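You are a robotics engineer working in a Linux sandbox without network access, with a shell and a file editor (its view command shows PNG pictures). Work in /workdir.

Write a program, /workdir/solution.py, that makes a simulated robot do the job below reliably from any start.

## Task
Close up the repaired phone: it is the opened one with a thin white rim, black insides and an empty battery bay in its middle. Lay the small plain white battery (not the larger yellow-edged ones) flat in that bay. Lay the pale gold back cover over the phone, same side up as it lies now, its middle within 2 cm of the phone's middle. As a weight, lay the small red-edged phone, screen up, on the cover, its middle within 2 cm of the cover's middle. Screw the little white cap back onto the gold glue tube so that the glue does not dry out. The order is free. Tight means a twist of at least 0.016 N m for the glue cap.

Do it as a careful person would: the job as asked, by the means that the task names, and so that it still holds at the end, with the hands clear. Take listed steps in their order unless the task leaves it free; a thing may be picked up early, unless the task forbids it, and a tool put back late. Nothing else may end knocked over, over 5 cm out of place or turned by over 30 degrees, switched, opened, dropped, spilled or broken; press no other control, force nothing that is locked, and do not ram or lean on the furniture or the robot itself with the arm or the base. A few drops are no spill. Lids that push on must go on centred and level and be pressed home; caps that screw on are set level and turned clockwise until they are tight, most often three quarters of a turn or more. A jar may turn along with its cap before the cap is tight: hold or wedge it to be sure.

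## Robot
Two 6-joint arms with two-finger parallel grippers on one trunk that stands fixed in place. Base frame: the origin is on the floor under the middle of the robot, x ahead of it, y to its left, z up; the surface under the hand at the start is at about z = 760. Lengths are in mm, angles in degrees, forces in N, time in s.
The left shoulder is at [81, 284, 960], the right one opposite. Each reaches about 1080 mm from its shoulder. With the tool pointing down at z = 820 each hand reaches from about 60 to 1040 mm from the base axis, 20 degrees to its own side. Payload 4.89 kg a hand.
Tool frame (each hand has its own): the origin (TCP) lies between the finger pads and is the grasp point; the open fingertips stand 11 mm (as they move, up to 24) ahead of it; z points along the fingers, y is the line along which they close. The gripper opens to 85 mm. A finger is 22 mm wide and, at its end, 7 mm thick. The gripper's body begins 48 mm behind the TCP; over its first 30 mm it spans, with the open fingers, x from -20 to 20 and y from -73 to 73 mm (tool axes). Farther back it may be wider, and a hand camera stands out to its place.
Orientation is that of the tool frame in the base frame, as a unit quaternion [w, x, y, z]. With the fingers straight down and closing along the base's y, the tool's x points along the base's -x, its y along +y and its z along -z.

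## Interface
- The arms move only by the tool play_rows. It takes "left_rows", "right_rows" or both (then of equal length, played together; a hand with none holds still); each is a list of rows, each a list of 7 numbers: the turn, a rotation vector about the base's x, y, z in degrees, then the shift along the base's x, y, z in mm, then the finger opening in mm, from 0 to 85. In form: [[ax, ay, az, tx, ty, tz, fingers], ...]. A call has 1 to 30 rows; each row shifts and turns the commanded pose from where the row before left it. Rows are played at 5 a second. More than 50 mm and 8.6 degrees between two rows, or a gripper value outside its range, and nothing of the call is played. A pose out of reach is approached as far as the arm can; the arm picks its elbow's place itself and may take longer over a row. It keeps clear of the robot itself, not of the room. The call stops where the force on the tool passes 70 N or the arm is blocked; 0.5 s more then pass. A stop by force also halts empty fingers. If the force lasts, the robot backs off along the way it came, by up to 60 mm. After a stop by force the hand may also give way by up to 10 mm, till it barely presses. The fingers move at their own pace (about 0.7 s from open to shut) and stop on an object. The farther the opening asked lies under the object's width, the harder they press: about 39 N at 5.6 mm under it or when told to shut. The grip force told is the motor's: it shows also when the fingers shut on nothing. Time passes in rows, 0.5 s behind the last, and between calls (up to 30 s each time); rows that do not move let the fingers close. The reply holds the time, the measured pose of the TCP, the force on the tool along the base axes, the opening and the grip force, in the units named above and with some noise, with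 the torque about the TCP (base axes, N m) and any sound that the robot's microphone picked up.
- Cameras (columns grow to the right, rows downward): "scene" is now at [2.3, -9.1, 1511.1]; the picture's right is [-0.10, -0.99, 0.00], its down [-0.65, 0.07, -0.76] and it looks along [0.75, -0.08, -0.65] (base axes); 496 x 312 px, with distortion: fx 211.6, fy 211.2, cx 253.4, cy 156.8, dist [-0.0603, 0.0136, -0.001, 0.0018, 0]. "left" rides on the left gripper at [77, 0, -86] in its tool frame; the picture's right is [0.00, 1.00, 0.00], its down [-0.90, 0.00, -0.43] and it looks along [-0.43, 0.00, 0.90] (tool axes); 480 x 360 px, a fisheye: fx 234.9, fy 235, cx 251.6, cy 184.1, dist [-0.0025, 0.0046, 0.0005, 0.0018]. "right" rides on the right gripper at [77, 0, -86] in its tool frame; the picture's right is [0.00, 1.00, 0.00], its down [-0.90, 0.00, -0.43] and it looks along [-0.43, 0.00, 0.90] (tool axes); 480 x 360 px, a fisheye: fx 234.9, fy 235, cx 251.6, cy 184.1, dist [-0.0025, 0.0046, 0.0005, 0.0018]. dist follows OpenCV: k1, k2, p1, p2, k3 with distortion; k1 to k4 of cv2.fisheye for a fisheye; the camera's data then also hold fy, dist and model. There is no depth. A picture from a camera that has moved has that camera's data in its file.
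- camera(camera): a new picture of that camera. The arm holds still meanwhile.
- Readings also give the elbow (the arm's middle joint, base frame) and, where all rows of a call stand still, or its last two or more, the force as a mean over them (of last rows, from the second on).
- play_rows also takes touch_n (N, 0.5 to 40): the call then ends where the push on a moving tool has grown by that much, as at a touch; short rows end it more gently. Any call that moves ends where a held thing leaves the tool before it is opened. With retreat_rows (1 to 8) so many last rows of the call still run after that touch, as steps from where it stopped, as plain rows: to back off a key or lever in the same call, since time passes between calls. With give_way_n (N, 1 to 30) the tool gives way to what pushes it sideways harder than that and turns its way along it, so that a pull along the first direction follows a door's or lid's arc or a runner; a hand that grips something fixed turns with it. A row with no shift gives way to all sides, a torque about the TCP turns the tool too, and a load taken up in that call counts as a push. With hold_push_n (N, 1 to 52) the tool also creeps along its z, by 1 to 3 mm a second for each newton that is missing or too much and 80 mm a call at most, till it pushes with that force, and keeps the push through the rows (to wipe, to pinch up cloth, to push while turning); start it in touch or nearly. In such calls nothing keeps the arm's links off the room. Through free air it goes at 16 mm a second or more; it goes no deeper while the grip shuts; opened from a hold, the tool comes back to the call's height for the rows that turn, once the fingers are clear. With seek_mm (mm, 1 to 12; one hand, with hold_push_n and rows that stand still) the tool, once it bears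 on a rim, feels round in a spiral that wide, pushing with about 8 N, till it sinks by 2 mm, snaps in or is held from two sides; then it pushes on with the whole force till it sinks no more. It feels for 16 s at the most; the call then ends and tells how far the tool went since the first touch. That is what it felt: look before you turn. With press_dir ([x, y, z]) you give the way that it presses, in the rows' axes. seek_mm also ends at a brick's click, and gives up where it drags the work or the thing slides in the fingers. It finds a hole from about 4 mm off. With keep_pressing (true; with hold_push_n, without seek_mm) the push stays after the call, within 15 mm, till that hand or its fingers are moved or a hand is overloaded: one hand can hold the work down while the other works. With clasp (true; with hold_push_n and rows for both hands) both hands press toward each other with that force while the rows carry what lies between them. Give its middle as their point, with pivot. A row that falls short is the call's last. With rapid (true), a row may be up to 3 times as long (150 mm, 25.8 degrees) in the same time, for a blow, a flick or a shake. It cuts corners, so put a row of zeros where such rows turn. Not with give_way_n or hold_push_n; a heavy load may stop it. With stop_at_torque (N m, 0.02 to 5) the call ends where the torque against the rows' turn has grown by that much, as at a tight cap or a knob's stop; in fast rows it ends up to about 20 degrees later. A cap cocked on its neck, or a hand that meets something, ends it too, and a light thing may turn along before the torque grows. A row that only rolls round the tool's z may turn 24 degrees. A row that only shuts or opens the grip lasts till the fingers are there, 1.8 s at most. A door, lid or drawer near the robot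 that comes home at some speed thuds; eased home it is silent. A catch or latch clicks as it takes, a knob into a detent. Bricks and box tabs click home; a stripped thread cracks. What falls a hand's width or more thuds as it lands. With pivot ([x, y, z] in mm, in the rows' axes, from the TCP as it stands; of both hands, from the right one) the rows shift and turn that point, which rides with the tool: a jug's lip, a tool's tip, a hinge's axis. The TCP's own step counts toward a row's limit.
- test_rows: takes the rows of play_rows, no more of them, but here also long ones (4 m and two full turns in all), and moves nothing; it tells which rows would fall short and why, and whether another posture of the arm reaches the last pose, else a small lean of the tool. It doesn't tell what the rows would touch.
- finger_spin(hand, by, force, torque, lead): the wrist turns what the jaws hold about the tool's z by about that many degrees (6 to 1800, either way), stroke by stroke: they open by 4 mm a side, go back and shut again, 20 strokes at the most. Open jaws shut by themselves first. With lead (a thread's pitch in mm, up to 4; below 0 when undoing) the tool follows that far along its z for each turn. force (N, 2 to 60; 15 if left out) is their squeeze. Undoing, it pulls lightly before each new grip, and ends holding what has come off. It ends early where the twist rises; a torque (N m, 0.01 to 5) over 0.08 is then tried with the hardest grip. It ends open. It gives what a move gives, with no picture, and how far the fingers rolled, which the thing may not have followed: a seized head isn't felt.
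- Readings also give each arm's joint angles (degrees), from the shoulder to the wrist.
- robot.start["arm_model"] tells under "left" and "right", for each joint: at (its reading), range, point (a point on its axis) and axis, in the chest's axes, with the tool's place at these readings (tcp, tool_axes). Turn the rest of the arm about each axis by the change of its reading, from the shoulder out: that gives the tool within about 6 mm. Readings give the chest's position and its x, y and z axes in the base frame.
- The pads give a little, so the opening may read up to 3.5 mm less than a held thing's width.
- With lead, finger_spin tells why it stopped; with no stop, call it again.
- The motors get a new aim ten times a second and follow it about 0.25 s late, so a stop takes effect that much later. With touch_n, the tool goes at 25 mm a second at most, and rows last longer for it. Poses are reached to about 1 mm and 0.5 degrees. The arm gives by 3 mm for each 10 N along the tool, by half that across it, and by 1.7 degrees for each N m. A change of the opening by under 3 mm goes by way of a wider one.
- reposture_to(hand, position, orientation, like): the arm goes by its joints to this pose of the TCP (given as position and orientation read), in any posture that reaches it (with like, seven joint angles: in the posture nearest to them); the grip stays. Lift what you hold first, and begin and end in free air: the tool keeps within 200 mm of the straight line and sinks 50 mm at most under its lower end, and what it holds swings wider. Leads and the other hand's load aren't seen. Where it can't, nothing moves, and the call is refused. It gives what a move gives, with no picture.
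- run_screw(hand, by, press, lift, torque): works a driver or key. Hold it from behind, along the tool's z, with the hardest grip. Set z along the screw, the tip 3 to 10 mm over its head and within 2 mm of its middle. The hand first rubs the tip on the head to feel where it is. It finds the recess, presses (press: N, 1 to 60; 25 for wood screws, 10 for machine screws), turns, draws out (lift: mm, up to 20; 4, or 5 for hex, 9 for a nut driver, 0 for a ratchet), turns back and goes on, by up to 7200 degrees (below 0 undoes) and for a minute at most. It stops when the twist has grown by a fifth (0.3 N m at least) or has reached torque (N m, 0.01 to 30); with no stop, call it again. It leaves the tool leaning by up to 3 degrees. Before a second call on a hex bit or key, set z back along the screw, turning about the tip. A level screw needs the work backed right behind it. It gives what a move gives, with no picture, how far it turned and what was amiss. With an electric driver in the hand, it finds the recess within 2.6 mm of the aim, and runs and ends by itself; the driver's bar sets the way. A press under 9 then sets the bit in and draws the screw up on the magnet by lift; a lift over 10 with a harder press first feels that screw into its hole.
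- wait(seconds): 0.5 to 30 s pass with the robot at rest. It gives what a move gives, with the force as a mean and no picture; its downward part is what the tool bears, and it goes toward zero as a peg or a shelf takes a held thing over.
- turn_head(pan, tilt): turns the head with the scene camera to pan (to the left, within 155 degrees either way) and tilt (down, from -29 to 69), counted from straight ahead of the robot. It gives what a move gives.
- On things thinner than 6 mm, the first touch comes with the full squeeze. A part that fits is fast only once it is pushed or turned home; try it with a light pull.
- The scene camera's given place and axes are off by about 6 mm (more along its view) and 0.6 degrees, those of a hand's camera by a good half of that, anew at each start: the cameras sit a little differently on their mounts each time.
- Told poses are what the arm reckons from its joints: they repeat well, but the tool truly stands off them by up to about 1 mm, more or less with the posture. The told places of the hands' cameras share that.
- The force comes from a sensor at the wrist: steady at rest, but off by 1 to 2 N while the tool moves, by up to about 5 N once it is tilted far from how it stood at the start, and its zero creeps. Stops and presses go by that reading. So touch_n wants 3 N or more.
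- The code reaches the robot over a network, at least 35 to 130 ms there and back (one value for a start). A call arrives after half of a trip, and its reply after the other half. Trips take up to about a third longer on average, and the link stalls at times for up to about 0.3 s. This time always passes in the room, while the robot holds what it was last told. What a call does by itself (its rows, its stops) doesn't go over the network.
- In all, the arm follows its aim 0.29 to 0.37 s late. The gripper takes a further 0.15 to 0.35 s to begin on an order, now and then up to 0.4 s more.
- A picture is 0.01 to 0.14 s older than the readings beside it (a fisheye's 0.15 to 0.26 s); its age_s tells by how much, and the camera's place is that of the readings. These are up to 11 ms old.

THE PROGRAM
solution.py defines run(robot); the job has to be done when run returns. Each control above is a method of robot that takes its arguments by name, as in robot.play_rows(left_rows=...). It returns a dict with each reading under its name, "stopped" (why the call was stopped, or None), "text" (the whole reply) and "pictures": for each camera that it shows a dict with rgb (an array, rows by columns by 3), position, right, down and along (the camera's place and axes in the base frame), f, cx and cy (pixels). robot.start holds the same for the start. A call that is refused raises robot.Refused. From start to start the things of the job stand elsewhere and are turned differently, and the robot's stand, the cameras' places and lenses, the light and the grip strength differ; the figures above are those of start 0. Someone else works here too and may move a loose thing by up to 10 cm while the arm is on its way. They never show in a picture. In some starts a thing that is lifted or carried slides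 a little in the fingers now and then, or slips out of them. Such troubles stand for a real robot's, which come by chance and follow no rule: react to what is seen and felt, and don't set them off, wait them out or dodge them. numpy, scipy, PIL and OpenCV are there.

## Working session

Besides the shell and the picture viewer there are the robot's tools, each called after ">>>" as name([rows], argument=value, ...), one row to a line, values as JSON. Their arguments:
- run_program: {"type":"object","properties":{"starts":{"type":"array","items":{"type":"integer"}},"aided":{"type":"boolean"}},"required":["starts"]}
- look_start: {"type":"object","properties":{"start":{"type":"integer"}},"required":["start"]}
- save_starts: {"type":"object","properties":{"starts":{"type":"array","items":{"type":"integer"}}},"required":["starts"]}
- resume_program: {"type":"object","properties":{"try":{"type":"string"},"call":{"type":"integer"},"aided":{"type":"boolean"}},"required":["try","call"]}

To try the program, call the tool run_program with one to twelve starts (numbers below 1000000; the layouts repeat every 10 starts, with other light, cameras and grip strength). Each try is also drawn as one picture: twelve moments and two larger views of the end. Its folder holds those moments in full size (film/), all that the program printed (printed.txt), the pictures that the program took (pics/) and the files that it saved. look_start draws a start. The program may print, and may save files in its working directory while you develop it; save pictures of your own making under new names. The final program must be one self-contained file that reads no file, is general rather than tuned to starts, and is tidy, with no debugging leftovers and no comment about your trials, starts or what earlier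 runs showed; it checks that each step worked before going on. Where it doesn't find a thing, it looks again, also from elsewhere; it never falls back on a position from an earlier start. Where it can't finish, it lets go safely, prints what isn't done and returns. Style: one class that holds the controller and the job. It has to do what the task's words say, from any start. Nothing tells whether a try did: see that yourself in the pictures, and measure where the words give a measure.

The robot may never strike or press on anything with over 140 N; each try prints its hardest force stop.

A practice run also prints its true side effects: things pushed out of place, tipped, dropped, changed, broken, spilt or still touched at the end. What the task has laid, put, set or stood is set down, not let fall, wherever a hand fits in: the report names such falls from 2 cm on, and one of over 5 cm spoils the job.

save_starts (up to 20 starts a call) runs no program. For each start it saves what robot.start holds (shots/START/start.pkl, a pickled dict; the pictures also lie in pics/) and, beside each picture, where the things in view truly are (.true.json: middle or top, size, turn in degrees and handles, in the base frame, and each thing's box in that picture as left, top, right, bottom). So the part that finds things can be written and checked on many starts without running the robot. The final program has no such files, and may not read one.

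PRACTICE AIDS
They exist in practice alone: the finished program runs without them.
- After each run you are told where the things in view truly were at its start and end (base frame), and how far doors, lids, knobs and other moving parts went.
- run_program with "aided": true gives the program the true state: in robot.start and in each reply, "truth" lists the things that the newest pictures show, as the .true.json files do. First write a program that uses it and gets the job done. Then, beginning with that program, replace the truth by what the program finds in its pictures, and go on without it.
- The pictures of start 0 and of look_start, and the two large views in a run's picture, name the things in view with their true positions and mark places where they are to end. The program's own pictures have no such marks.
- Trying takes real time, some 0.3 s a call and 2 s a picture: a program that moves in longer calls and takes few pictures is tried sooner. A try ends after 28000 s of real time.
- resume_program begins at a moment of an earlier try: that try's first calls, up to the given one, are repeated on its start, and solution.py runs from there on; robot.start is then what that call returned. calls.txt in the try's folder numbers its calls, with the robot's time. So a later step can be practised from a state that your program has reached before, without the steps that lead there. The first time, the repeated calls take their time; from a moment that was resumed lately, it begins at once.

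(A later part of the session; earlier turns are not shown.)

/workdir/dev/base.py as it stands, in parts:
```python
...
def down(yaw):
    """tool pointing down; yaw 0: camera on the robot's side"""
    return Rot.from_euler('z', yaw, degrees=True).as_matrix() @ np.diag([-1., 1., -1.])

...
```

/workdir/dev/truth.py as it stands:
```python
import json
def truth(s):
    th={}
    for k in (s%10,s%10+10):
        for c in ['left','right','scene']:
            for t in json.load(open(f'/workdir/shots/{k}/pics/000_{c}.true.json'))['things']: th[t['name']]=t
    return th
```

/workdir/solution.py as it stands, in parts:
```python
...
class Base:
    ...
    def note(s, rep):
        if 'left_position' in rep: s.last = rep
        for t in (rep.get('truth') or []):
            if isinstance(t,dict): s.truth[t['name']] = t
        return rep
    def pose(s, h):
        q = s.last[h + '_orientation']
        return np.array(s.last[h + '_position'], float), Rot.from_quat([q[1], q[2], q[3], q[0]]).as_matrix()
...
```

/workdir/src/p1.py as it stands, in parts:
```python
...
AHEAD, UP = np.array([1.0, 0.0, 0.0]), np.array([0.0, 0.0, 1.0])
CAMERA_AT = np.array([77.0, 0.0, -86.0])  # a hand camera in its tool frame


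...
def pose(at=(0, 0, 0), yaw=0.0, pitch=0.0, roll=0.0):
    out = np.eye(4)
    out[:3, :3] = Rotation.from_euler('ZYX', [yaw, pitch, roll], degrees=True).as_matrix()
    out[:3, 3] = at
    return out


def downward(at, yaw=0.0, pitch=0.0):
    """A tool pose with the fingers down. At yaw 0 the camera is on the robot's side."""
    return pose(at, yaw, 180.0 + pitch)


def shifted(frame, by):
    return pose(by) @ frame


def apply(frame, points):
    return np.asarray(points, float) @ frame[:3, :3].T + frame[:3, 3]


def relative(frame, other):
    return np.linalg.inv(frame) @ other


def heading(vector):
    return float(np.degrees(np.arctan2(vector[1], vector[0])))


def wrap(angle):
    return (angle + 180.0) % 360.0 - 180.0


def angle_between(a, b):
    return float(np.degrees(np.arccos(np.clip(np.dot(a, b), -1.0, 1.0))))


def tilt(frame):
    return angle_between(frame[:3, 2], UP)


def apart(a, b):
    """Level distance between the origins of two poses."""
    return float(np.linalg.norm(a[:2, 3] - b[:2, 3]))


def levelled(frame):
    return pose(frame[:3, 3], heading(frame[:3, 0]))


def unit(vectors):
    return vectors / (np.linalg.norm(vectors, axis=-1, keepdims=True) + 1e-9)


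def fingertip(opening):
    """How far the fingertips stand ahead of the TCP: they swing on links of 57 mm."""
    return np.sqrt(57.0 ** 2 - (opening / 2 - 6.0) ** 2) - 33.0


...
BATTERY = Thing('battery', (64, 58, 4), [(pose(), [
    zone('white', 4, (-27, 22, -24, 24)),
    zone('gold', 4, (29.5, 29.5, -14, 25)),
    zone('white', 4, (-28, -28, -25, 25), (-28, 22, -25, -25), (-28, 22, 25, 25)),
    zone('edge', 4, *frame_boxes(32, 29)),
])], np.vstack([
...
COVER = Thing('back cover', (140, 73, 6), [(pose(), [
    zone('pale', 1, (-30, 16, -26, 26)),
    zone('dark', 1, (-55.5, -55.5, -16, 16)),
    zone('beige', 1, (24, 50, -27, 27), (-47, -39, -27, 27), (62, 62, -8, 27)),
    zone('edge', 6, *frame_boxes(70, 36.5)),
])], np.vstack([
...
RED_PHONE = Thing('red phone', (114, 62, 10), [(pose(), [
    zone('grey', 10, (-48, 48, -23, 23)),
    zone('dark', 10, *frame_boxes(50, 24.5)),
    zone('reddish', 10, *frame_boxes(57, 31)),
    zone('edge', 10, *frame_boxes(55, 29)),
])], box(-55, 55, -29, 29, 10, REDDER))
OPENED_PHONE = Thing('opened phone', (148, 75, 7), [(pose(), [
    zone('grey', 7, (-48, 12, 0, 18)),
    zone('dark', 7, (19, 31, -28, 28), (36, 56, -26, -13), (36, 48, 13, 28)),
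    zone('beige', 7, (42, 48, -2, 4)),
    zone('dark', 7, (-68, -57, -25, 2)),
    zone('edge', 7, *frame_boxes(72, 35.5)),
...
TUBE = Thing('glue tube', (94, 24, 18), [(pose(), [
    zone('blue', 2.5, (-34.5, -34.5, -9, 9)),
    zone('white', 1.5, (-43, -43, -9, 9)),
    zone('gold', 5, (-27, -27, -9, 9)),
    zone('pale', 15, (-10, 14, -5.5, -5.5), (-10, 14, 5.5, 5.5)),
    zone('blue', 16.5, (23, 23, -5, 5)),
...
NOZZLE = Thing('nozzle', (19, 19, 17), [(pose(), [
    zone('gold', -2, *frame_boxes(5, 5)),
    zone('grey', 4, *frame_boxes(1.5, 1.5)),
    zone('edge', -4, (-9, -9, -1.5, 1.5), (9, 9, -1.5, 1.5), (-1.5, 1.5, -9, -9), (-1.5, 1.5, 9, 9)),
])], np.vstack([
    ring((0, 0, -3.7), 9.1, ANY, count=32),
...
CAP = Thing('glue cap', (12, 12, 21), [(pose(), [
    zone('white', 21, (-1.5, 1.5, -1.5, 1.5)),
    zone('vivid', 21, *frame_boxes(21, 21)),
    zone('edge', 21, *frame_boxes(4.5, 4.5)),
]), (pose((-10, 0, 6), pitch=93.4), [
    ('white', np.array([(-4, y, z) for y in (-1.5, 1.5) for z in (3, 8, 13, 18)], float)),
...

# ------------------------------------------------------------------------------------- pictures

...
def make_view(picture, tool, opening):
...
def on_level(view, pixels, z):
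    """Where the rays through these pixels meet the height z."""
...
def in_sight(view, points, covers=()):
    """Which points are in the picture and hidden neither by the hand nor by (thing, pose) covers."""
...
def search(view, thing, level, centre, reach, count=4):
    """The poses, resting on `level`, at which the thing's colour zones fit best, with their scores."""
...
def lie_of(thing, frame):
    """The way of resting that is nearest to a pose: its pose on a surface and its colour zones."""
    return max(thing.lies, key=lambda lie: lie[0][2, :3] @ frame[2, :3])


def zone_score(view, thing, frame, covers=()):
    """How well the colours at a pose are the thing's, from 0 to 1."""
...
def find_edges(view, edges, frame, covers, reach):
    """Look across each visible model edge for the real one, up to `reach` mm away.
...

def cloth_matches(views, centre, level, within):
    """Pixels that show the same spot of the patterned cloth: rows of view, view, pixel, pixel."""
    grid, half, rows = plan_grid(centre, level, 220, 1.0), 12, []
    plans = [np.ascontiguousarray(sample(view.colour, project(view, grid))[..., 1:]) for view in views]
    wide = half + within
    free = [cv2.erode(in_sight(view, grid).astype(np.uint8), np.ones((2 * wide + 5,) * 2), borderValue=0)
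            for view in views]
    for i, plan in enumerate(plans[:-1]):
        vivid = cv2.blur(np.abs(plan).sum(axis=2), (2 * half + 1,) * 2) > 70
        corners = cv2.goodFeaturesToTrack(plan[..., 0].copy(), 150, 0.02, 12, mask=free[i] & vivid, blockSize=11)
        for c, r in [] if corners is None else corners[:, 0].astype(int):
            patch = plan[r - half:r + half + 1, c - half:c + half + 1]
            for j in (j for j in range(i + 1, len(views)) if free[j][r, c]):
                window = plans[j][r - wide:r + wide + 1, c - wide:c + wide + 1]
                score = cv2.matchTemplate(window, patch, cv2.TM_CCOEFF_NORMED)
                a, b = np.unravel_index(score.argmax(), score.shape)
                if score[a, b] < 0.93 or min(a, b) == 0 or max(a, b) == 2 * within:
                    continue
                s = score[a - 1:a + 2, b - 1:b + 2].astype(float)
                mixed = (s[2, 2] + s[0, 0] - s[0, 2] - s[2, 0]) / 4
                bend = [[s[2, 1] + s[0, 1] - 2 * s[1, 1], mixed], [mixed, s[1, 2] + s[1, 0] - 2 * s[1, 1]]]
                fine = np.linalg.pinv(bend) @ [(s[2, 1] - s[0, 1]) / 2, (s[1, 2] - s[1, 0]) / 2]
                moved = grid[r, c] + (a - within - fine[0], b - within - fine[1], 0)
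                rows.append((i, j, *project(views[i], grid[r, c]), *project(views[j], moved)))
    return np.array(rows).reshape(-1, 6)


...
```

```bash
cd /workdir && grep -h -o ".\{60\}left the tool.\{60\}" runs/010_start2*/printed.txt runs/010_start2*/calls.txt | head -3; grep -h "left the tool" runs/010_start2*/printed.txt | cut -c1-300 | head -3; head -c 600 runs/010_start21/calls.txt; ls runs/010_start21/pics | head -4; python3 - <<'E'
import sys; sys.path.insert(0,'dev')
from truth import truth
for s in range(10):
    T=truth(s); print(s,*[(n[:7],*map(int,T[n]['centre'][:2])) for n in ('opened phone','spare battery','back cover','phone','glue tube')],T['spare battery']['yaw']+90)
E
```

```text
 360.3, 818.6] stopped in row 4 (left hand): the held thing left the tool; the commanded pose is now the measured one ['stopped in ro
246.9, 819.9] stopped in row 20 (left hand): the held thing left the tool; the commanded pose is now the measured one ['stopped in ro
 249.2, 789.3] stopped in row 3 (left hand): the held thing left the tool; the commanded pose is now the measured one ['stopped in ro
  EVENT lift spare battery 15.5 [-2.6  0.1 18.8  0.  58. ] [-2.1 -0.2 56.6  0.  50. ] [585.0, 361.0, 762.0] 72.0 [587.3, 360.3, 818.6] stopped in row 4 (left hand): the held thing left the tool; the commanded pose is now the measured one ['stopped in row 4 (left hand): the held thing left the tool; 
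  EVENT carry spare battery 35.6 [-2.7 -0.1 17.8  0.  58. ] [32.1 21.4 44.9 15.  50. ] [775.0, 252.0, 775.0] -59.0 [813.2, 246.9, 819.9] stopped in row 20 (left hand): the held thing left the tool; the commanded pose is now the measured one ['stopped in row 20 (left hand): the held thing left the to
  EVENT lift spare battery 60.4 [-1.3 -3.  20.   6.  51.2] [-1.9 -4.6 23.3  4.  50. ] [746.0, 246.0, 766.0] -64.0 [742.4, 249.2, 789.3] stopped in row 3 (left hand): the held thing left the tool; the commanded pose is now the measured one ['stopped in row 3 (left hand): the held thing left the tool;
1 1.8 s play_rows
2 4.8 s play_rows
3 7.8 s play_rows
4 8.0 s camera
5 9.8 s play_rows
6 10.8 s play_rows
7 11.0 s camera
8 13.1 s play_rows
9 13.2 s camera
10 14.8 s play_rows
11 15.0 s camera
12 20.0 s play_rows
13 20.1 s camera
14 21.8 s play_rows
15 23.0 s play_rows
16 23.1 s camera
17 24.1 s play_rows
18 25.2 s play_rows
19 25.3 s camera
20 26.9 s play_rows
21 28.0 s play_rows
22 28.1 s camera
23 29.7 s play_rows
24 29.8 s camera
25 31.1 s play_rows
26 31.2 s camera
27 32.4 s play_rows
28 32.5 s camera
29 35.8 s play_rows
30 36.0 s camera
31 37.4 s play_rows
32 38.8 s play_rows
33 41.6 s 000_left.json
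000_left.png
000_right.json
000_right.png
0 ('opened ', 874, 227) ('spare b', 585, 361) ('back co', 721, 244) ('phone', 545, -22) ('glue tu', 719, -3) 162.0
1 ('opened ', 874, 127) ('spare b', 600, 332) ('back co', 493, 68) ('phone', 586, -61) ('glue tu', 719, -103) 198.0
2 ('opened ', 924, 127) ('spare b', 516, 179) ('back co', 654, 228) ('phone', 515, -4) ('glue tu', 769, -103) 99.0
3 ('opened ', 824, 127) ('spare b', 429, 331) ('back co', 483, 57) ('phone', 553, -157) ('glue tu', 669, -103) -54.0
4 ('opened ', 824, 127) ('spare b', 614, 154) ('back co', 427, 101) ('phone', 615, 62) ('glue tu', 669, -103) 160.0
5 ('opened ', 874, 227) ('spare b', 469, 317) ('back co', 639, 106) ('phone', 512, -36) ('glue tu', 719, -3) 46.0
6 ('opened ', 874, 127) ('spare b', 516, 356) ('back co', 657, -4) ('phone', 558, 75) ('glue tu', 719, -103) 99.0
7 ('opened ', 874, 177) ('spare b', 589, 187) ('back co', 563, 45) ('phone', 602, -47) ('glue tu', 719, -53) 58.0
8 ('opened ', 824, 127) ('spare b', 514, 352) ('back co', 529, -122) ('phone', 424, 80) ('glue tu', 669, -103) 124.0
9 ('opened ', 924, 227) ('spare b', 776, 436) ('back co', 538, 233) ('phone', 635, -39) ('glue tu', 769, -3) 68.0
```

```bash
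cd /workdir && cat > src/p2.py <<'E'


# ------------------------------------------------------------------------------ arms and grasps

SIDES = {'left': 1, 'right': -1}
OTHER = {'left': 'right', 'right': 'left'}


def yaw_of(tool):
    return heading(tool[:3, 1]) - 90.0


def arm_state(hand, tool):
    """The reach to spare and the angles of the arm's first and last joints at a tool pose."""
    wrist = tool[:3, 3] - 242 * tool[:3, 2] - (60, 420 * SIDES[hand], 960)
    swing = heading(wrist) + SIDES[hand] * np.degrees(np.arcsin(134 / max(134, np.hypot(*wrist[:2]))))
    ahead, across = pose(yaw=swing)[:3, :2].T
    link = unit(np.cross(tool[:3, 2], across))
    forearm = wrist - 100 * link
    return 817 - np.hypot(forearm @ ahead, forearm[2]), swing, heading(-link @ tool[:3, :3])


def reaches(hand, *tools):
    states = [arm_state(hand, tool) for tool in tools]
    return all(6 < spare < 580 and abs(roll) < 170 for spare, _, roll in states)


def spin_between(hand, start, goal):
    """The change of yaw between two tool poses, the way round that the wrist's range allows."""
    rough = sum(arm_state(hand, goal)[1:]) - sum(arm_state(hand, start)[1:])
    return rough + wrap(yaw_of(goal) - yaw_of(start) - rough)


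def steps_between(hand, start, goal, step):
    """The turns and shifts, one row each, that lead straight from one tool pose to another."""
    leans = [Rotation.from_matrix((pose(yaw=-yaw_of(tool)) @ tool)[:3, :3]) for tool in (start, goal)]
    spin, bend = spin_between(hand, start, goal), (leans[1] * leans[0].inv()).as_rotvec(degrees=True)
    shift = goal[:3, 3] - start[:3, 3]
    count = int(max(np.linalg.norm(shift) / step, (abs(spin) + np.linalg.norm(bend)) / 8)) + 1
    shares = np.linspace(0, 1, count + 1)[:, None]
    turns = (Rotation.from_rotvec((yaw_of(start) + shares * spin) * UP, degrees=True)
             * Rotation.from_rotvec(shares * bend, degrees=True))
    return [[*turn, *shift / count] for turn in (turns[1:] * turns[:-1].inv()).as_rotvec(degrees=True)]


def raised(frame, height):
    return shifted(frame, UP * max(0.0, height - frame[2, 3]))


def corners(thing, frame):
    return apply(frame, [np.multiply(thing.size, (x, y, z))
                         for x in (-0.5, 0.5) for y in (-0.5, 0.5) for z in (0, 1)])


def gap_to(thing, frame, points):
    """The level distance from a thing's outline to the nearest of some points."""
    flat = pose(corners(thing, frame).mean(axis=0), heading(frame[:3, 0]))
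    half = np.abs(apply(np.linalg.inv(flat), corners(thing, frame))[:, :2]).max(axis=0)
    beyond = np.abs(apply(np.linalg.inv(flat), points)[:, :2]) - half
    return float(np.linalg.norm(np.maximum(beyond, 0), axis=1).min())


def finger_prints(tool, opening):
    """Points on the ends of the open fingers."""
    return apply(tool, [(x, side * (opening / 2 + y), fingertip(opening))
                        for x in (-11, 0, 11) for y in (0, 9) for side in (-1, 1)])


# tool: the hand's pose in the thing's frame; width: the thing's there; opening and shut: what the
# fingers are told before and after; tips: how high they end over the surface; cost: less is better.
Grasp = namedtuple('Grasp', 'tool width opening shut tips cost')


def grasps(thing, frame):
    """The ways to take hold of a thing that rests at a pose."""
    def from_above(yaws, width, places, tips, shut, gaps, cost=0.0):
        return [Grasp(pose(yaw=yaw) @ downward((x * np.cos(np.radians(yaw)) if yaw % 180 == 0 else x, 0,
                                                tips + fingertip(width))),
                      width, min(85, width + gap), shut, tips, cost + abs(x - places[0]) / 2 + (gaps[0] - gap))
                for yaw in yaws for x in places for gap in gaps]

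    if thing is BATTERY:
        return (from_above((0, 180), 58, (0, -9, 9, -18, 18), 0.3, 50, (16, 8))
                + from_above((90, -90), 64, (0, -4, 4), 0.3, 56, (16, 8), cost=6))
    if thing is COVER:
        return from_above((0, 180), 73, (0, -12, 12, -24, 24, -40, 40), 0.8, 65, (12, 7))
    if thing is RED_PHONE:  # its power key is on one side, 20 mm ahead of the middle
        return from_above((0, 180), 62, (-4, -12, -20, -28), 2.0, 54, (16, 8))
    if thing is TUBE and tilt(frame) < 90:
        return from_above((180,), 22, (10,), 0.5, 17, (24, 14))
    if thing is TUBE:
        return [grasp._replace(tool=np.linalg.inv(TUBE.lies[1][0]) @ grasp.tool)
                for grasp in from_above((180,), 22, (10,), 0.5, 17, (24, 14))]
    if tilt(frame) < 45:
        return from_above(range(0, 360, 30), 10, (0,), 7.0, 7, (26, 14))
    # A lying cap is taken aslant, so that it can be stood up with the hand aslant the other way.
    tool = np.linalg.inv(CAP.lies[1][0]) @ downward((10.5, 0, 9.5), 0, -55) @ pose(-UP * fingertip(10))
    return [Grasp(tool, 10, 10 + gap, 7, 0.5, 26 - gap) for gap in (26, 14)]


# -------------------------------------------------------------------------------------- the job

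class Trouble(Exception):
    """A step did not work. The job goes on from what the cameras show afterwards."""


Hold = namedtuple('Hold', 'thing inside grasp')  # inside: the thing's pose in the tool frame

THINGS = (OPENED_PHONE, BATTERY, COVER, RED_PHONE, TUBE, CAP)  # the first four as they are stacked
BAY = pose((-20.5, -1, 4))  # the battery in the opened phone's frame
NECK = pose((30, 0, 9), pitch=90)  # the closed cap in the tube's frame
MAT = 12.0  # the work mat's thickness
ATTEMPTS = 8


class Job:
    """Finds the things with the hand cameras, stacks the phone's parts and caps the glue tube."""

    def __init__(self, robot):
        self.robot = robot
        self.readings = dict(robot.start)
        self.grip = {hand: 85.0 for hand in SIDES}
        self.mount = {hand: np.eye(4) for hand in SIDES}
        self.table = 760.0
        self.overview = []  # the latest pictures from high up
        self.places = {}  # where each thing that is not held was seen last, by name
        self.failed = {}  # tool poses at which a thing could not be grasped, by name
        self.held = {}
        self.parked = set()
        self.tube_home = None
        self.cap_on = self.cap_tight = False

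    # ----- moving

    def tool(self, hand):
        w, x, y, z = self.readings[hand + '_orientation']
        out = pose(self.readings[hand + '_position'])
        out[:3, :3] = Rotation.from_quat((x, y, z, w)).as_matrix()
        return out

    def call(self, control, **arguments):
        """Use one of the robot's controls and see that nothing was lost. Gives why it stopped."""
        try:
            self.readings.update(control(**arguments))
        except self.robot.Refused as refusal:
            raise Trouble(f'a move was refused: {refusal}') from None
        stopped = self.readings['stopped'] or ''
        slipped = 'left the tool' in stopped
        if slipped:
            self.readings.update(self.robot.wait(seconds=1.5))
        for hand, hold in list(self.held.items()):
            if self.readings[hand + '_opening'] < hold.grasp.shut + (hold.grasp.width - hold.grasp.shut) / 2:
                self.places[hold.thing.name] = self.fall_of(hand)
                del self.held[hand]
                raise Trouble(f'the {hold.thing.name} slipped out of the fingers')
        if slipped:
            raise Trouble('something slid in the fingers')
        return stopped

    def fall_of(self, hand):
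        """The spot on the table under a held thing."""
        frame = self.tool(hand) @ self.held[hand].inside
        return pose((*frame[:2, 3], self.table), heading(frame[:3, 0]))

    def play(self, hand, steps, **options):
        rows = [[*map(float, step), float(self.grip[hand])] for step in steps]
        self.parked.discard(hand)
        for i in range(0, len(rows), 30):
            stopped = self.call(self.robot.play_rows, **{hand + '_rows': rows[i:i + 30]}, **options)
            if stopped:
                return stopped
        return ''

    def move(self, hand, *goals, step=40.0, within=3.0):
        """Go through free air by way of these tool poses, and come to rest at the last."""
        for _ in range(3):
            way = [self.tool(hand), *goals]
            steps = [s for a, b in zip(way, way[1:]) for s in steps_between(hand, a, b, step)]
            stopped = self.play(hand, steps + [np.zeros(6)])
            if stopped:
                raise Trouble(f'the {hand} hand was stopped: {stopped}')
            error = relative(goals[-1], self.tool(hand))
            miss = max(np.linalg.norm(error[:3, 3]), np.degrees(Rotation.from_matrix(error[:3, :3]).magnitude()))
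            if miss < within:
                return
            goals = goals[-1:]
            self.play(hand, [np.zeros(6)] * 2)
        if miss > 3.0:
            raise Trouble(f'the {hand} hand cannot get to its pose')

    def travel(self, hand, goal, height=None, within=3.0):
        """Go up to a safe height, across, and down to the goal."""
        height = self.table + 72 if height is None else height
        if OTHER[hand] not in self.held:
            self.park(OTHER[hand])
        self.move(hand, raised(self.tool(hand), height), raised(goal, height), goal, within=within)

    def park(self, hand):
        if hand not in self.parked:
            self.move(hand, raised(self.tool(hand), self.table + 72))
            self.grip[hand] = 85.0
            self.move(hand, downward((520, 400 * SIDES[hand], self.table + 260)))
            self.parked.add(hand)

    def fingers(self, hand, opening):
        self.grip[hand] = opening
        self.play(hand, [np.zeros(6)])

    def lower(self, hand, depth):
        """Go slowly down till the hand touches something. Tells whether it did."""
        count = int(depth / 1.2) + 1
        return bool(self.play(hand, [(0, 0, 0, 0, 0, -depth / count)] * count, touch_n=3))

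    # ----- seeing

    def view(self, hand):
        picture = self.robot.camera(camera=hand)['pictures'][hand]
        view = make_view(picture, self.tool(hand), self.readings[hand + '_opening'])
        return view._replace(eye=view.eye @ self.mount[hand])

    def view_of(self, hand, spot, distance, yaw, pitch):
        """A picture with a spot in its middle; at pitch 0 the camera looks straight down on it."""
        turn = downward((0, 0, 0), yaw, pitch - 25.5)
        self.travel(hand, shifted(turn, spot - apply(turn, CAMERA_AT + distance * CAMERA_ALONG)))
        return self.view(hand)

    def calibrate(self):
        """Find how the hand cameras truly sit, and the table's height."""
        levels = []
        for hand, y in (('right', -80), ('left', 220)):
            views, spot = [], np.array([620.0, y, self.table])
            for turn in (0, 40):
                views += [self.view_of(hand, spot, distance, yaw + turn, pitch) for distance, yaw, pitch in
                          ((260, 80, 25), (260, 0, 25), (260, 0, 0), (260, -80, 25), (200, -40, 35))]
                mount, level, agreed = calibrate(views, spot, self.table)
                if agreed >= 60:
                    break
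            else:
                raise Trouble(f'the {hand} camera could not be calibrated')
            self.mount[hand] = self.mount[hand] @ mount
            self.overview += [view._replace(eye=view.eye @ mount) for view in views]
            self.sweep(hand)
            levels.append(level)
        self.table = float(np.mean(levels))

    def sweep(self, hand, yaw=0.0):
        """Take pictures of this hand's half of the table."""
        for x, y in ((540, -150), (790, -150), (840, 90), (590, 90)) if hand == 'right' else (
                (560, 130), (840, 130), (860, 350), (560, 350)):
            self.travel(hand, downward((x, y, self.table + 170), yaw))
            self.overview.append(self.view(hand))

    def covers(self, thing):
        """The things that may lie on this one and hide it."""
        names = [other.name for other in THINGS]
        above = THINGS[names.index(thing.name) + 1:4] if thing.name in names[:3] else ()
        return [(other, self.places[other.name]) for other in above if other.name in self.places]

    def levels(self, thing):
        return (self.table + MAT,) if thing is OPENED_PHONE else (self.table, self.table + MAT + 5)

    def candidates(self, thing, views, levels):
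        """Likely poses of a thing in pictures from high up, the best first."""
        found = []
        for view in views:
            centre = on_level(view, view.lens[1] - (0, 40), self.table)
            for score, guess in (item for level in levels for item in search(view, thing, level, centre, 200, 2)):
                if in_sight(view, corners(thing, guess)).all():
                    found.append((score, guess, view))
        ranked = []
        for score, guess, view in sorted(found, key=lambda item: -item[0])[:16]:
            frame, met = fit([view], thing, guess, FLAT)
            colours = [zone_score(v, thing, frame) for v in views if in_sight(v, corners(thing, frame)).all()]
            ranked.append((score * met * np.mean(colours or 0.0), frame))
        best = []
        for score, frame in sorted(ranked, key=lambda item: -item[0]):
            if score > 0.2 and all(apart(frame, other) > 30 for other in best):
                best.append(frame)
        return best[:3]

    def close_views(self, spot):
        """Two pictures of a spot from close by, with the hand that suits it best."""
        options = []
        for hand in (hand for hand in SIDES if hand not in self.held):
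            for yaw in range(0, 360, 20):
                tools = [downward(spot + UP * 72, yaw) @ pose((x, y, 0)) for x, y in ((-45, 30), (-20, -30))]
                if reaches(hand, *tools):
                    aside = SIDES[hand] * (-115 - spot[1]) > 0
                    options.append((abs(spin_between(hand, self.tool(hand), tools[0])) + 400 * aside, hand, tools))
        if not options:
            return []
        _, hand, tools = min(options, key=lambda option: option[0])
        self.travel(hand, tools[0])
        self.grip[hand] = 85.0
        views = []
        for tool in tools:
            self.move(hand, tool)
            views.append(self.view(hand))
        return views

    def inspect(self, thing, guess):
        """Look for a thing from close by. Gives its pose, or None."""
        covers, best = self.covers(thing), None
        for _ in range(2):
            views = self.close_views(guess[:3, 3] * (1, 1, 0) + UP * max(self.table, corners(thing, guess)[:, 2].min()))
            if not views:
                return None
            score, best = recognise(views, thing, guess, self.levels(thing), covers)
            if score < 0.25 or score > 0.45 and apart(best, guess) < 30:
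                break
            guess = best
        return settled(views, thing, best, self.table, covers) if score > 0.45 else None

    def guesses(self, thing):
        """Where to look for a thing: where it was, round about there, then all over the table."""
        if thing.name in self.places:
            last = self.places[thing.name]
            yield last
            hand = 'left' if last[1, 3] > -115 else 'right'
            spot = np.array([min(last[0, 3], 880), last[1, 3], self.table])
            if hand not in self.held:
                yield from self.candidates(thing, [self.view_of(hand, spot, 260, 0, 0)], self.levels(thing))
        yield from self.candidates(thing, self.overview, self.levels(thing)[:1])
        for yaw in (40, -40):
            self.overview = []
            for hand in (hand for hand in SIDES if hand not in self.held):
                self.sweep(hand, yaw)
            yield from self.candidates(thing, self.overview, self.levels(thing))

    def find(self, thing):
        for guess in self.guesses(thing):
            frame = self.inspect(thing, guess)
            if frame is not None:
                self.places[thing.name] = frame
                return frame
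        self.places.pop(thing.name, None)
        raise Trouble(f'the {thing.name} was not found')

    def survey(self):
        self.calibrate()
        for thing in THINGS:
            for frame in self.candidates(thing, self.overview, self.levels(thing)[:1])[:1]:
                self.places[thing.name] = frame

    # ----- taking and laying things

    def room(self, thing, points):
        """The distance from some points to the nearest other thing that stands up to their height."""
        others = [(other, self.places[other.name]) for other in THINGS
                  if other is not thing and other.name in self.places]
        return min([gap_to(other, frame, points) for other, frame in others
                    if corners(other, frame)[:, 2].max() > points[:, 2].min() + 2.5], default=999.0)

    def free_spots(self, thing):
        """Poses for a thing in the middle of the table, where it has the most room."""
        spots = [pose((x, y, self.table)) for x in range(500, 701, 40) for y in range(-100, 201, 50)]
        best = max(spots, key=lambda spot: min(120, self.room(thing, spot[None, :3, 3]))
                   - 0.05 * apart(spot, self.places.get(thing.name, spot)))
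        return [best @ pose(yaw=yaw) for yaw in range(0, 360, 45)]

    def plan(self, thing, frame, goals, hands=tuple(SIDES)):
        """The best hand, grasp and goal to bring a thing from its pose to one of the goals, or None."""
        options = []
        for grasp in grasps(thing, frame):
            take = frame @ grasp.tool
            cost = grasp.cost + 10 * max(0.0, 4 - self.room(thing, finger_prints(take, grasp.opening)))
            cost += sum(40 * np.exp(-apart(take, tool) / 15) * abs(take[:3, 1] @ tool[:3, 1])
                        for tool in self.failed.get(thing.name, ()))
            cost += 200 * abs(take[2, 1])
            for hand in hands:
                for rank, goal in enumerate(goals):
                    lay = goal @ grasp.tool
                    if reaches(hand, take, lay, *(raised(tool, self.table + 72) for tool in (take, lay))):
                        turns = abs(spin_between(hand, take, lay)) + abs(arm_state(hand, take)[2])
                        options.append((cost + rank + turns / 50 + apart(take, self.tool(hand)) / 100,
                                        hand, grasp, goal))
        return min(options, key=lambda option: option[0])[1:] if options else None

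    def pick(self, hand, thing, frame, grasp):
        """Take hold of a thing. The fingertips feel for the surface first, to grip at the right depth."""
        take = frame @ grasp.tool
        swing = (fingertip(grasp.width) - fingertip(grasp.opening)) * -take[2, 2] + grasp.tips
        self.travel(hand, raised(take, self.table + 72))
        self.grip[hand] = grasp.opening
        top = corners(thing, frame)[:, 2].max() - finger_prints(take, grasp.opening)[:, 2].min()
        self.move(hand, shifted(take, UP * (min(top, 20) + 5)), step=20, within=0.7)
        flat = abs(corners(thing, frame)[:, 2].min() - self.table) < 6 and resting_tilt(thing, frame) < 0.1
        touched = self.lower(hand, self.tool(hand)[2, 3] - take[2, 3] + swing + (4.0 if flat else 1.0))
        rise = self.tool(hand)[2, 3] + swing - take[2, 3] if touched else 0.0
        self.move(hand, shifted(take, UP * rise), within=0.5)

        view = self.view(hand)
        seen, met = fit([view], thing, frame, (4, 4, 0.5, 0.5, 0.5, 3), self.covers(thing))
        if met < 0.4 or apart(seen, frame) > 4 or zone_score(view, thing, seen) < 0.4:
            raise Trouble(f'the {thing.name} is not where it was')
        self.failed.setdefault(thing.name, []).append(take)
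        if rise > corners(thing, frame)[:, 2].ptp() and False:
            pass
        if rise > thing.size[2] - grasp.tips - 2.0:
            raise Trouble(f'the fingers cannot get down beside the {thing.name}')
        if apart(seen, frame) > 0.7:
            self.move(hand, shifted(take, (*(seen - frame)[:2, 3], rise)), within=0.5)
        self.fingers(hand, grasp.shut)
        self.fingers(hand, grasp.shut)
        if abs(self.readings[hand + '_opening'] - grasp.width) > (grasp.width - grasp.shut) / 2:
            self.fingers(hand, grasp.opening)
            raise Trouble(f'the fingers missed the {thing.name}')
        self.failed[thing.name].pop()
        self.held[hand] = Hold(thing, np.linalg.inv(shifted(grasp.tool, relative(frame, pose())[:3, 2] * rise * (not flat))), grasp)
        del self.places[thing.name]

    def carry(self, hand, goal, within=3.0):
        """Bring a held thing to a pose, keeping it just over the other things."""
        hold = self.held[hand]
        tops = [corners(thing, self.places[thing.name])[:, 2].max() for thing in THINGS if thing.name in self.places]
        tool = goal @ np.linalg.inv(hold.inside)
        hang = max(end[2, 3] - corners(hold.thing, end @ hold.inside)[:, 2].min() for end in (self.tool(hand), tool))
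        self.travel(hand, tool, max(*tops, self.table + 21) + 12 + hang, within)

    def check_hold(self, hand):
        """Measure how a held thing sits in the fingers. Gives the picture."""
        hold, view = self.held[hand], self.view(hand)
        if hold.thing is not CAP:
            across = abs(hold.inside[1, 1]) > 0.5
            slack = (4, 1, 3, 1, 4, 1) if across else (1, 4, 3, 4, 1, 1)
            frame, met = fit([view], hold.thing, view.tool @ hold.inside, slack)
            if met < 0.4:
                raise Trouble(f'the {hold.thing.name} does not sit well in the fingers')
            self.held[hand] = hold._replace(inside=relative(view.tool, frame))
        return view

    def set_down(self, hand, goal):
        """Lower a held thing onto its goal till it touches, let go of it and lift the hand off."""
        hold = self.held[hand]
        self.move(hand, shifted(goal, UP * 8) @ np.linalg.inv(hold.inside), step=10, within=0.5)
        if not self.lower(hand, 18):
            self.lower(hand, MAT + 10)
        del self.held[hand]
        self.places[hold.thing.name] = self.tool(hand) @ hold.inside
        self.fingers(hand, min(85, hold.grasp.width + 10))
        self.move(hand, shifted(self.tool(hand), UP * 25), step=10)

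    def bring(self, thing, frame, goals, hands=tuple(SIDES), base=None):
        """Take a thing and lay it at one of the goals, or first where the right hand for that gets at it."""
        plan = self.plan(thing, frame, goals, hands)
        if plan is None:
            plan, base = self.plan(thing, frame, self.free_spots(thing)), None
        if plan is None:
            raise Trouble(f'the {thing.name} is out of reach')
        hand, grasp, goal = plan
        self.pick(hand, thing, frame, grasp)
        self.lay(hand, goal, base)

    def lay(self, hand, goal, base=None):
        """Carry a held thing to its goal and set it down; `base` is the thing that it is to lie on."""
        self.carry(hand, shifted(goal, UP * 14))
        view = self.check_hold(hand)
        if base is not None:
            hold, before = self.held[hand], self.places[base.name]
            covers = self.covers(base) + [(hold.thing, view.tool @ hold.inside)]
            if len(find_edges(view, base.edges, before, covers, 1.0)[0]) >= 30:
                now, met = fit([view], base, before, (2, 2, 0.3, 0.3, 0.3, 1), covers, reach=3.0)
                if met < 0.35:
                    raise Trouble(f'the {base.name} is not where it was')
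                goal = now @ relative(before, goal)
        self.set_down(hand, goal)

    def let_go(self):
        """Lay down whatever is held and lift the hands clear."""
        for _ in range(ATTEMPTS):
            try:
                for hand in sorted(self.held, key=lambda hand: self.held[hand].thing is TUBE):
                    hold = self.held[hand]
                    if hold.thing is TUBE:
                        self.lay_tube(hand)
                        continue
                    spots = [spot for spot in self.free_spots(hold.thing)
                             if reaches(hand, spot @ np.linalg.inv(hold.inside))]
                    spot = min(spots, key=lambda spot: abs(
                        spin_between(hand, self.tool(hand), spot @ np.linalg.inv(hold.inside))))
                    self.carry(hand, shifted(spot, UP * 14))
                    self.set_down(hand, spot)
                for hand in SIDES:
                    self.move(hand, raised(self.tool(hand), self.table + 72))
                return
            except Trouble as trouble:
                print(f'While letting go: {trouble}.')

    # ----- the phone

    def stack(self, thing, base, seat, tolerance):
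        """See whether a thing lies at its seat on the base; if not, lay it there and tell False."""
        frame = self.find(thing)
        hidden = thing is not BATTERY and base.name in self.places and apart(frame, self.places[base.name]) < 70
        goal = (self.places[base.name] if hidden else self.find(base)) @ seat
        error = relative(goal, frame)
        askew = abs(wrap(2 * heading(error[:3, 0]))) / 2
        if np.linalg.norm(error[:2, 3]) < tolerance and askew < tolerance + 1 and tilt(error) < 2.5 and abs(error[2, 3]) < 4:
            return True
        self.bring(thing, frame, [goal] if thing is BATTERY else [goal, goal @ pose(yaw=180)], base=base)
        return False

    def lay_battery(self):
        return self.stack(BATTERY, OPENED_PHONE, BAY, 4.0)

    def lay_cover(self):
        return self.stack(COVER, OPENED_PHONE, pose((0, 0, 8)), 8.0)

    def lay_weight(self):
        return self.stack(RED_PHONE, COVER, pose((0, 0, 1)), 9.0)

    # ----- the glue

    def stand_tube(self, hand):
        """Hold the tube upright in front of the robot, with the hand pointing back at it."""
        tool = downward((560, 30 * SIDES[hand], self.table + 100), 25 * SIDES[hand]) @ pose(pitch=90)
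        self.carry(hand, downward(tool[:3, 3] - UP * 55, yaw_of(tool)) @ self.held[hand].inside)
        self.check_hold(hand)
        axis = (tool @ self.held[hand].inside)[:3, 0]
        tool[:3, :3] = Rotation.from_rotvec(np.cross(axis, UP)).as_matrix() @ tool[:3, :3]
        self.move(hand, tool)
        self.check_hold(hand)

    def lay_tube(self, hand):
        """Lay the held tube back where it came from."""
        tool, hold = self.tool(hand), self.held[hand]
        if tool[2, 2] > -0.8:
            self.move(hand, downward((*tool[:2, 3], self.table + 55), yaw_of(tool)))
        rest = lie_of(TUBE, self.tool(hand) @ hold.inside)[0]
        self.carry(hand, shifted(self.tube_home @ rest, UP * 14))
        self.set_down(hand, self.tube_home @ rest)

    def find_neck(self, hand, holder, yaw):
        """Where the tube's neck is, seen from above by the hand that brings the cap."""
        guess = pose((self.tool(holder) @ self.held[holder].inside @ NECK)[:3, 3])
        views = []
        for x in (-70, -40):
            self.move(hand, downward(guess[:3, 3] + UP * 55, yaw) @ pose((x, 0, 0)))
            views.append(self.view(hand))
        starts = [guess] + [frame for _, frame in search(views[0], NOZZLE, guess[2, 3], guess[:3, 3], 12, 1)]
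        neck, met = max((fit(views, NOZZLE, start, (4, 4, 1, 0.3, 0.3, 0.3), reach=3.0) for start in starts),
                        key=lambda result: result[1])
        if met < 0.4:
            raise Trouble('the neck of the glue tube was not found')
        return neck[:3, 3]

    def start_cap(self, hand, holder):
        """Set the held cap on the upright tube and give it half a turn."""
        yaw = yaw_of(self.tool(holder)) + 130
        top = (self.tool(holder) @ self.held[holder].inside @ NECK)[:3, 3] + UP * 55
        here = self.tool(hand)
        self.move(hand, downward((*here[:2, 3], top[2]), yaw))
        neck = self.find_neck(hand, holder, yaw)
        closed = downward((0, 0, 0), yaw)
        closed = shifted(closed, neck - (closed @ self.held[hand].inside)[:3, 3])
        for offset in ((0, 0), (2, 0), (-2, 0), (0, 2), (0, -2)):
            self.move(hand, shifted(closed @ pose((*offset, 0)), UP * 24), step=15, within=0.4)
            if self.lower(hand, 30) and self.tool(hand)[2, 3] < closed[2, 3] + 9:
                break
            self.move(hand, shifted(self.tool(hand), UP * (closed[2, 3] + 24 - self.tool(hand)[2, 3])), step=10)
        else:
            self.move(hand, shifted(closed, UP * 30), downward((*here[:2, 3], top[2]), yaw))
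            raise Trouble('the cap does not go onto the neck')
        self.play(hand, [(0, 0, -8, 0, 0, 0)] * 23, hold_push_n=2.5)
        del self.held[hand]
        self.cap_on = True

    def tighten(self, hand):
        """Turn the cap till it holds against the twist twice in a row."""
        for _ in range(5):
            stopped = self.call(self.robot.finger_spin, hand=hand, by=540, force=15, torque=0.05, lead=1)
            if 'twist' in stopped and abs(self.readings['fingers rolled']) < 15:
                self.cap_tight = True
                break
        self.fingers(hand, 30)
        self.move(hand, shifted(self.tool(hand), UP * 45), step=20)
        self.park(hand)

    def close_glue(self):
        """See whether the glue tube is closed and back in its place; if not, work toward it and tell False."""
        tube = self.find(TUBE)
        if self.cap_tight:
            if apart(tube, self.tube_home) < 20 and angle_between(tube[:3, 0], self.tube_home[:3, 0]) < 18:
                return True
            self.bring(TUBE, tube, [self.tube_home @ lie_of(TUBE, tube)[0]])
            return False
        if self.tube_home is None:
            self.tube_home = pose((*tube[:2, 3], self.table), heading(tube[:3, 0]))
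        home = [self.tube_home @ lie_of(TUBE, tube)[0]]
        plan = self.plan(TUBE, tube, home, ['left']) or self.plan(TUBE, tube, home, ['right'])
        if plan is None:
            raise Trouble('the glue tube is out of reach')
        holder, hand = plan[0], OTHER[plan[0]]
        cap = self.find(CAP)
        waiting = [pose((540, 280 * SIDES[hand], self.table + 33), yaw) for yaw in range(0, 360, 30)]
        cap_plan = self.plan(CAP, cap, waiting, [hand])
        if tilt(cap) > 45 or cap_plan is None:
            self.bring(CAP, cap, self.free_spots(CAP))
            return False
        self.pick(hand, CAP, cap, cap_plan[1])
        self.carry(hand, cap_plan[2])
        self.pick(holder, TUBE, tube, plan[1])
        self.stand_tube(holder)
        self.start_cap(hand, holder)
        self.tighten(hand)
        self.lay_tube(holder)
        return False

    # ----- all of it

    def achieve(self, step):
        """Repeat a step till it reports that its aim is met."""
        for _ in range(ATTEMPTS):
            try:
                if step():
                    return True
            except Trouble as trouble:
                print(f'{str(trouble).capitalize()}; trying again.')
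                self.let_go()
        return False

    def run(self):
        self.survey()
        undone = []
        for aim, step in (('the battery in its bay', self.lay_battery), ('the cover on the phone', self.lay_cover),
                          ('the red phone on the cover', self.lay_weight)):
            if undone or not self.achieve(step):
                undone.append(aim)
        if not self.achieve(self.close_glue):
            undone.append('the glue tube closed')
        for hand in SIDES:
            self.park(hand)
        print('Not done: ' + ', '.join(undone) + '.' if undone else 'All done.')


def run(robot):
    Job(robot).run()
E
python3 - <<'E'
s=open('/workdir/src/p1.py').read()
s=s.replace("CAMERA_AT = np.array([77.0, 0.0, -86.0])  # a hand camera in its tool frame\n","CAMERA_AT, CAMERA_ALONG = np.array([77.0, 0.0, -86.0]), np.array([-0.43, 0.0, 0.903])  # in the tool frame\n")
s=s.replace("def cloth_matches(",'''FLAT = (8, 8, 0.3, 0.3, 0.3, 8)  # the slack for a thing that lies flat at a known height


def resting_tilt(thing, frame):
    """How far a pose is tilted from the nearest way of resting on a level surface."""
    return angle_between(lie_of(thing, frame)[0][2, :3], frame[2, :3])


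def recognise(views, thing, guess, levels, covers):
    """The pose near a guess at which a thing fits close pictures best, and how well, from 0 to 1."""
    starts = [item for level in levels for item in search(views[0], thing, level, guess[:3, 3], 110, 3)]
    results, lean = [], 1 if thing is CAP else 10
    for start in [guess] + [start for _, start in sorted(starts, key=lambda item: -item[0])[:6]]:
        frame, _ = fit(views[:1], thing, start, (8, 8, 8, lean, lean, lean), covers)
        frame, met = fit(views, thing, frame, (8, 8, 8, lean, lean, lean), covers)
        results.append((met * np.mean([zone_score(view, thing, frame, covers) for view in views]), frame))
    return max(results, key=lambda result: result[0])


def settled(views, thing, frame, table, covers):
    """A measured pose made exact where the thing lies flat on the table."""
    rest = lie_of(thing, frame)[0]
    ground = frame @ np.linalg.inv(rest)
    if tilt(ground) > 4 or abs(ground[2, 3] - table) > 3.5:
        return frame
    ground = fit(views, thing, levelled(ground) @ rest, (2, 2, 2, 0.1, 0.1, 0.1), covers, 2.0)[0] @ np.linalg.inv(rest)
    return levelled(ground) @ rest


def cloth_matches(''')
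open('/workdir/src/p1.py','w').write(s)
s=open('/workdir/src/p2.py').read()
s=s.replace("""        if rise > corners(thing, frame)[:, 2].ptp() and False:
            pass
""","")
open('/workdir/src/p2.py','w').write(s)
E
cat > dev/wrap.py <<'E'


# ======== DEV WRAPPER
import pickle, time, traceback
np.set_printoptions(precision=1, suppress=True, linewidth=200)
DBG = []
def dbg(*a):
    DBG.append(' '.join(str(x) for x in a))
def short(f):
    r = Rotation.from_matrix(f[:3, :3]).as_euler('ZYX', degrees=True)
    return np.r_[f[:3, 3], r]
class Proxy:
    def __init__(s, robot):
        s.r = robot; s.start = robot.start; s.Refused = robot.Refused; s.log = [('start', {}, robot.start)]
    def __getattr__(s, name):
        f = getattr(s.r, name)
        def g(**kw):
            try: rep = f(**kw)
            except s.Refused as e:
                s.log.append((name, kw, str(e))); raise
            s.log.append((name, kw, rep))
            if rep.get('stopped'): dbg(f'  [{len(s.log)-1}] t={rep.get("t")} {name}: {rep["stopped"][:90]}', rep.get('fingers rolled', ''))
            return rep
        return g
def trace(name, show):
    f = globals()[name]
    def g(*a, **k):
        out = f(*a, **k); dbg(show(out, *a, **k)); return out
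    globals()[name] = g
def tracem(name, show):
    f = getattr(Job, name)
    def g(self, *a, **k):
        try: out = f(self, *a, **k)
        except Trouble as t:
            dbg(f'[{len(self.robot.log)-1}] {name} TROUBLE {t}'); raise
        dbg(f'[{len(self.robot.log)-1}]', show(self, out, *a, **k)); return out
    setattr(Job, name, g)
trace('recognise', lambda o, v, th, *a: f'  recognise {th.name} {o[0]:.2f} {short(o[1])}')
trace('calibrate', lambda o, *a: f'  calibrate {short(o[0])} {o[1]:.1f} {o[2]}')
_fit = fit
def fit(views, thing, guess, slack, covers=(), reach=6.0):
    out = _fit(views, thing, guess, slack, covers, reach)
    import sys
    who = sys._getframe(1).f_code.co_name
    if who not in ('recognise', 'candidates', 'settled'): dbg(f'  fit in {who} {thing.name} met {out[1]:.2f} d={short(relative(guess, out[0]))}')
    return out
tracem('pick', lambda s, o, h, th, f, g: f'picked {th.name} {h} {short(g.tool)} open {s.readings[h+"_opening"]} F {s.readings[h+"_gripper_force"]} tool {short(s.tool(h))}')
tracem('lower', lambda s, o, h, d: f'lower {d:.1f} {o} z={s.tool(h)[2,3]:.1f} tips={s.tool(h)[2,3]-fingertip(s.readings[h+"_opening"]):.1f} F={s.readings[h+"_force"]}')
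tracem('set_down', lambda s, o, h, g: f'set down goal {short(g)}')
tracem('survey', lambda s, o: 'survey ' + ' '.join(f'{k}{short(v)[:4]}' for k, v in s.places.items()))
tracem('find_neck', lambda s, o, *a: f'neck {o}')
def run(robot):
    p = Proxy(robot); t = time.process_time()
    job = Job(p)
    try:
        if 'SETUP' in globals(): SETUP(job)
        else: job.run()
    except Exception:
        print(traceback.format_exc()[-900:])
    print(f'calls {len(p.log)} t {job.readings["t"]} cpu {time.process_time()-t:.0f}')
    open('dbg.txt', 'w').write('\n'.join(DBG) + '\n')
    if not globals().get('REPLAY'): pickle.dump(p.log, open('log.pkl', 'wb'))
E
cat > dev/build.sh <<'E'
#!/bin/bash
# build.sh final | dev [extra.py]
cd /workdir
if [ "$1" = final ]; then cat src/p1.py src/p2.py > solution.py; else cat src/p1.py src/p2.py dev/wrap.py $2 > solution.py; fi
python3 -c "import ast;ast.parse(open('solution.py').read())" && wc -l solution.py
E
chmod +x dev/build.sh; dev/build.sh dev
python3 -c "
import sys; sys.path.insert(0,'.')
from solution import *
for th,f in ((BATTERY,pose()),(COVER,pose()),(RED_PHONE,pose()),(TUBE,pose()),(TUBE,TUBE.lies[1][0]),(CAP,pose()),(CAP,CAP.lies[1][0])):
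    gs=grasps(th,f); print(th.name,len(gs),[ (short(f@g.tool),g.opening,g.cost) for g in (gs[0],gs[-1])], finger_prints(f@gs[0].tool,gs[0].width)[:,2].min().round(1))
t=CAP.lies[1][0]@grasps(CAP,CAP.lies[1][0])[0].tool; print(t, finger_prints(t,10)[[0,8]]); t=grasps(CAP,CAP.lies[1][0])[0].tool; print(t, finger_prints(t,10)[[0,8]])
print(arm_state('left',downward((688.9,382.1,1014))), arm_state('left',downward((560,30,860),25)@pose(pitch=90)),downward((560,30,860),25)@pose(pitch=90))
"
```

```text
1246 solution.py
battery 32 [(array([  0. ,   0. ,  19.5, 180. ,   0. , 180. ]), 74, 0.0), (array([   0.,   -4.,   18.,   90.,    0., -180.]), 72, 16.0)] 0.3
back cover 28 [(array([  0.,   0.,  16., 180.,   0., 180.]), 85, 0.0), (array([ 40.,  -0.,  16.,  -0.,   0., 180.]), 80, 25.0)] 0.8
red phone 16 [(array([ -4. ,   0. ,  20.2, 180. ,   0. , 180. ]), 78, 0.0), (array([-28. ,   0. ,  20.2,  -0. ,   0. , 180. ]), 70, 20.0)] 2.0
glue tube 2 [(array([ 10. ,  -0. ,  24.3,  -0. ,   0. , 180. ]), 46, 0.0), (array([ 10. ,  -0. ,  24.3,  -0. ,   0. , 180. ]), 36, 10.0)] 0.5
glue tube 2 [(array([ 10. ,  -0. ,  24.3,  -0. ,   0. , 180. ]), 46, 0.0), (array([ 10. ,  -0. ,  24.3,  -0. ,   0. , 180. ]), 36, 10.0)] 0.5
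glue cap 24 [(array([  0.,   0.,  31., 180.,   0., 180.]), 36, 0.0), (array([  0.,   0.,  31., 150.,   0., 180.]), 24, 12.0)] 7.0
glue cap 2 [(array([ -9.2,   0. ,  23.3, 180. ,  55. , 180. ]), 36, 0), (array([ -9.2,   0. ,  23.3, 180. ,  55. , 180. ]), 24, 12)] 0.5
[[-0.6  0.   0.8 -9.2]
 [ 0.   1.   0.   0. ]
 [-0.8  0.  -0.6 23.3]
 [ 0.   0.   0.   1. ]] [[16.8 -5.  18.5]
 [ 4.2 -5.   0.5]]
[[  0.9   0.    0.5 -17.3]
 [  0.    1.    0.    0. ]
 [ -0.5   0.    0.9  -0.2]
 [  0.    0.    0.    1. ]] [[-14.1  -5.   26. ]
 [  4.7  -5.   14.5]]
(np.float64(222.4527943057917), np.float64(8.831022936738918), -8.831022936738917) (np.float64(53.93967382867106), np.float64(-11.841040904327569), 1.4788668420742838e-14) [[ -0.   -0.4  -0.9 560. ]
 [ -0.    0.9  -0.4  30. ]
 [  1.    0.   -0.  860. ]
 [  0.    0.    0.    1. ]]
```

```bash
cd /workdir && python3 - <<'E'
s=open('/workdir/src/p2.py').read()
s=s.replace("downward((10.5, 0, 9.5), 0, -55)","downward((-2.3, 0, 9.5), 0, 55)")
s=s.replace('''"""A picture with a spot in its middle; at pitch 0 the camera looks straight down on it."""
        turn = downward((0, 0, 0), yaw, pitch - 25.5)''','''"""A picture with a spot in its middle; at a pitch of 25 the camera looks straight down."""
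        turn = downward((0, 0, 0), yaw, pitch)''')
s=s.replace("((260, 80, 25), (260, 0, 25), (260, 0, 0), (260, -80, 25), (200, -40, 35))","((260, 80, 0), (260, 0, 0), (260, 0, 25), (260, -80, 0), (200, -40, -10))")
s=s.replace("self.view_of(hand, spot, 260, 0, 0)","self.view_of(hand, spot, 260, 0, 0)")
open('/workdir/src/p2.py','w').write(s)
E
dev/build.sh dev
```

```text
1246 solution.py
```

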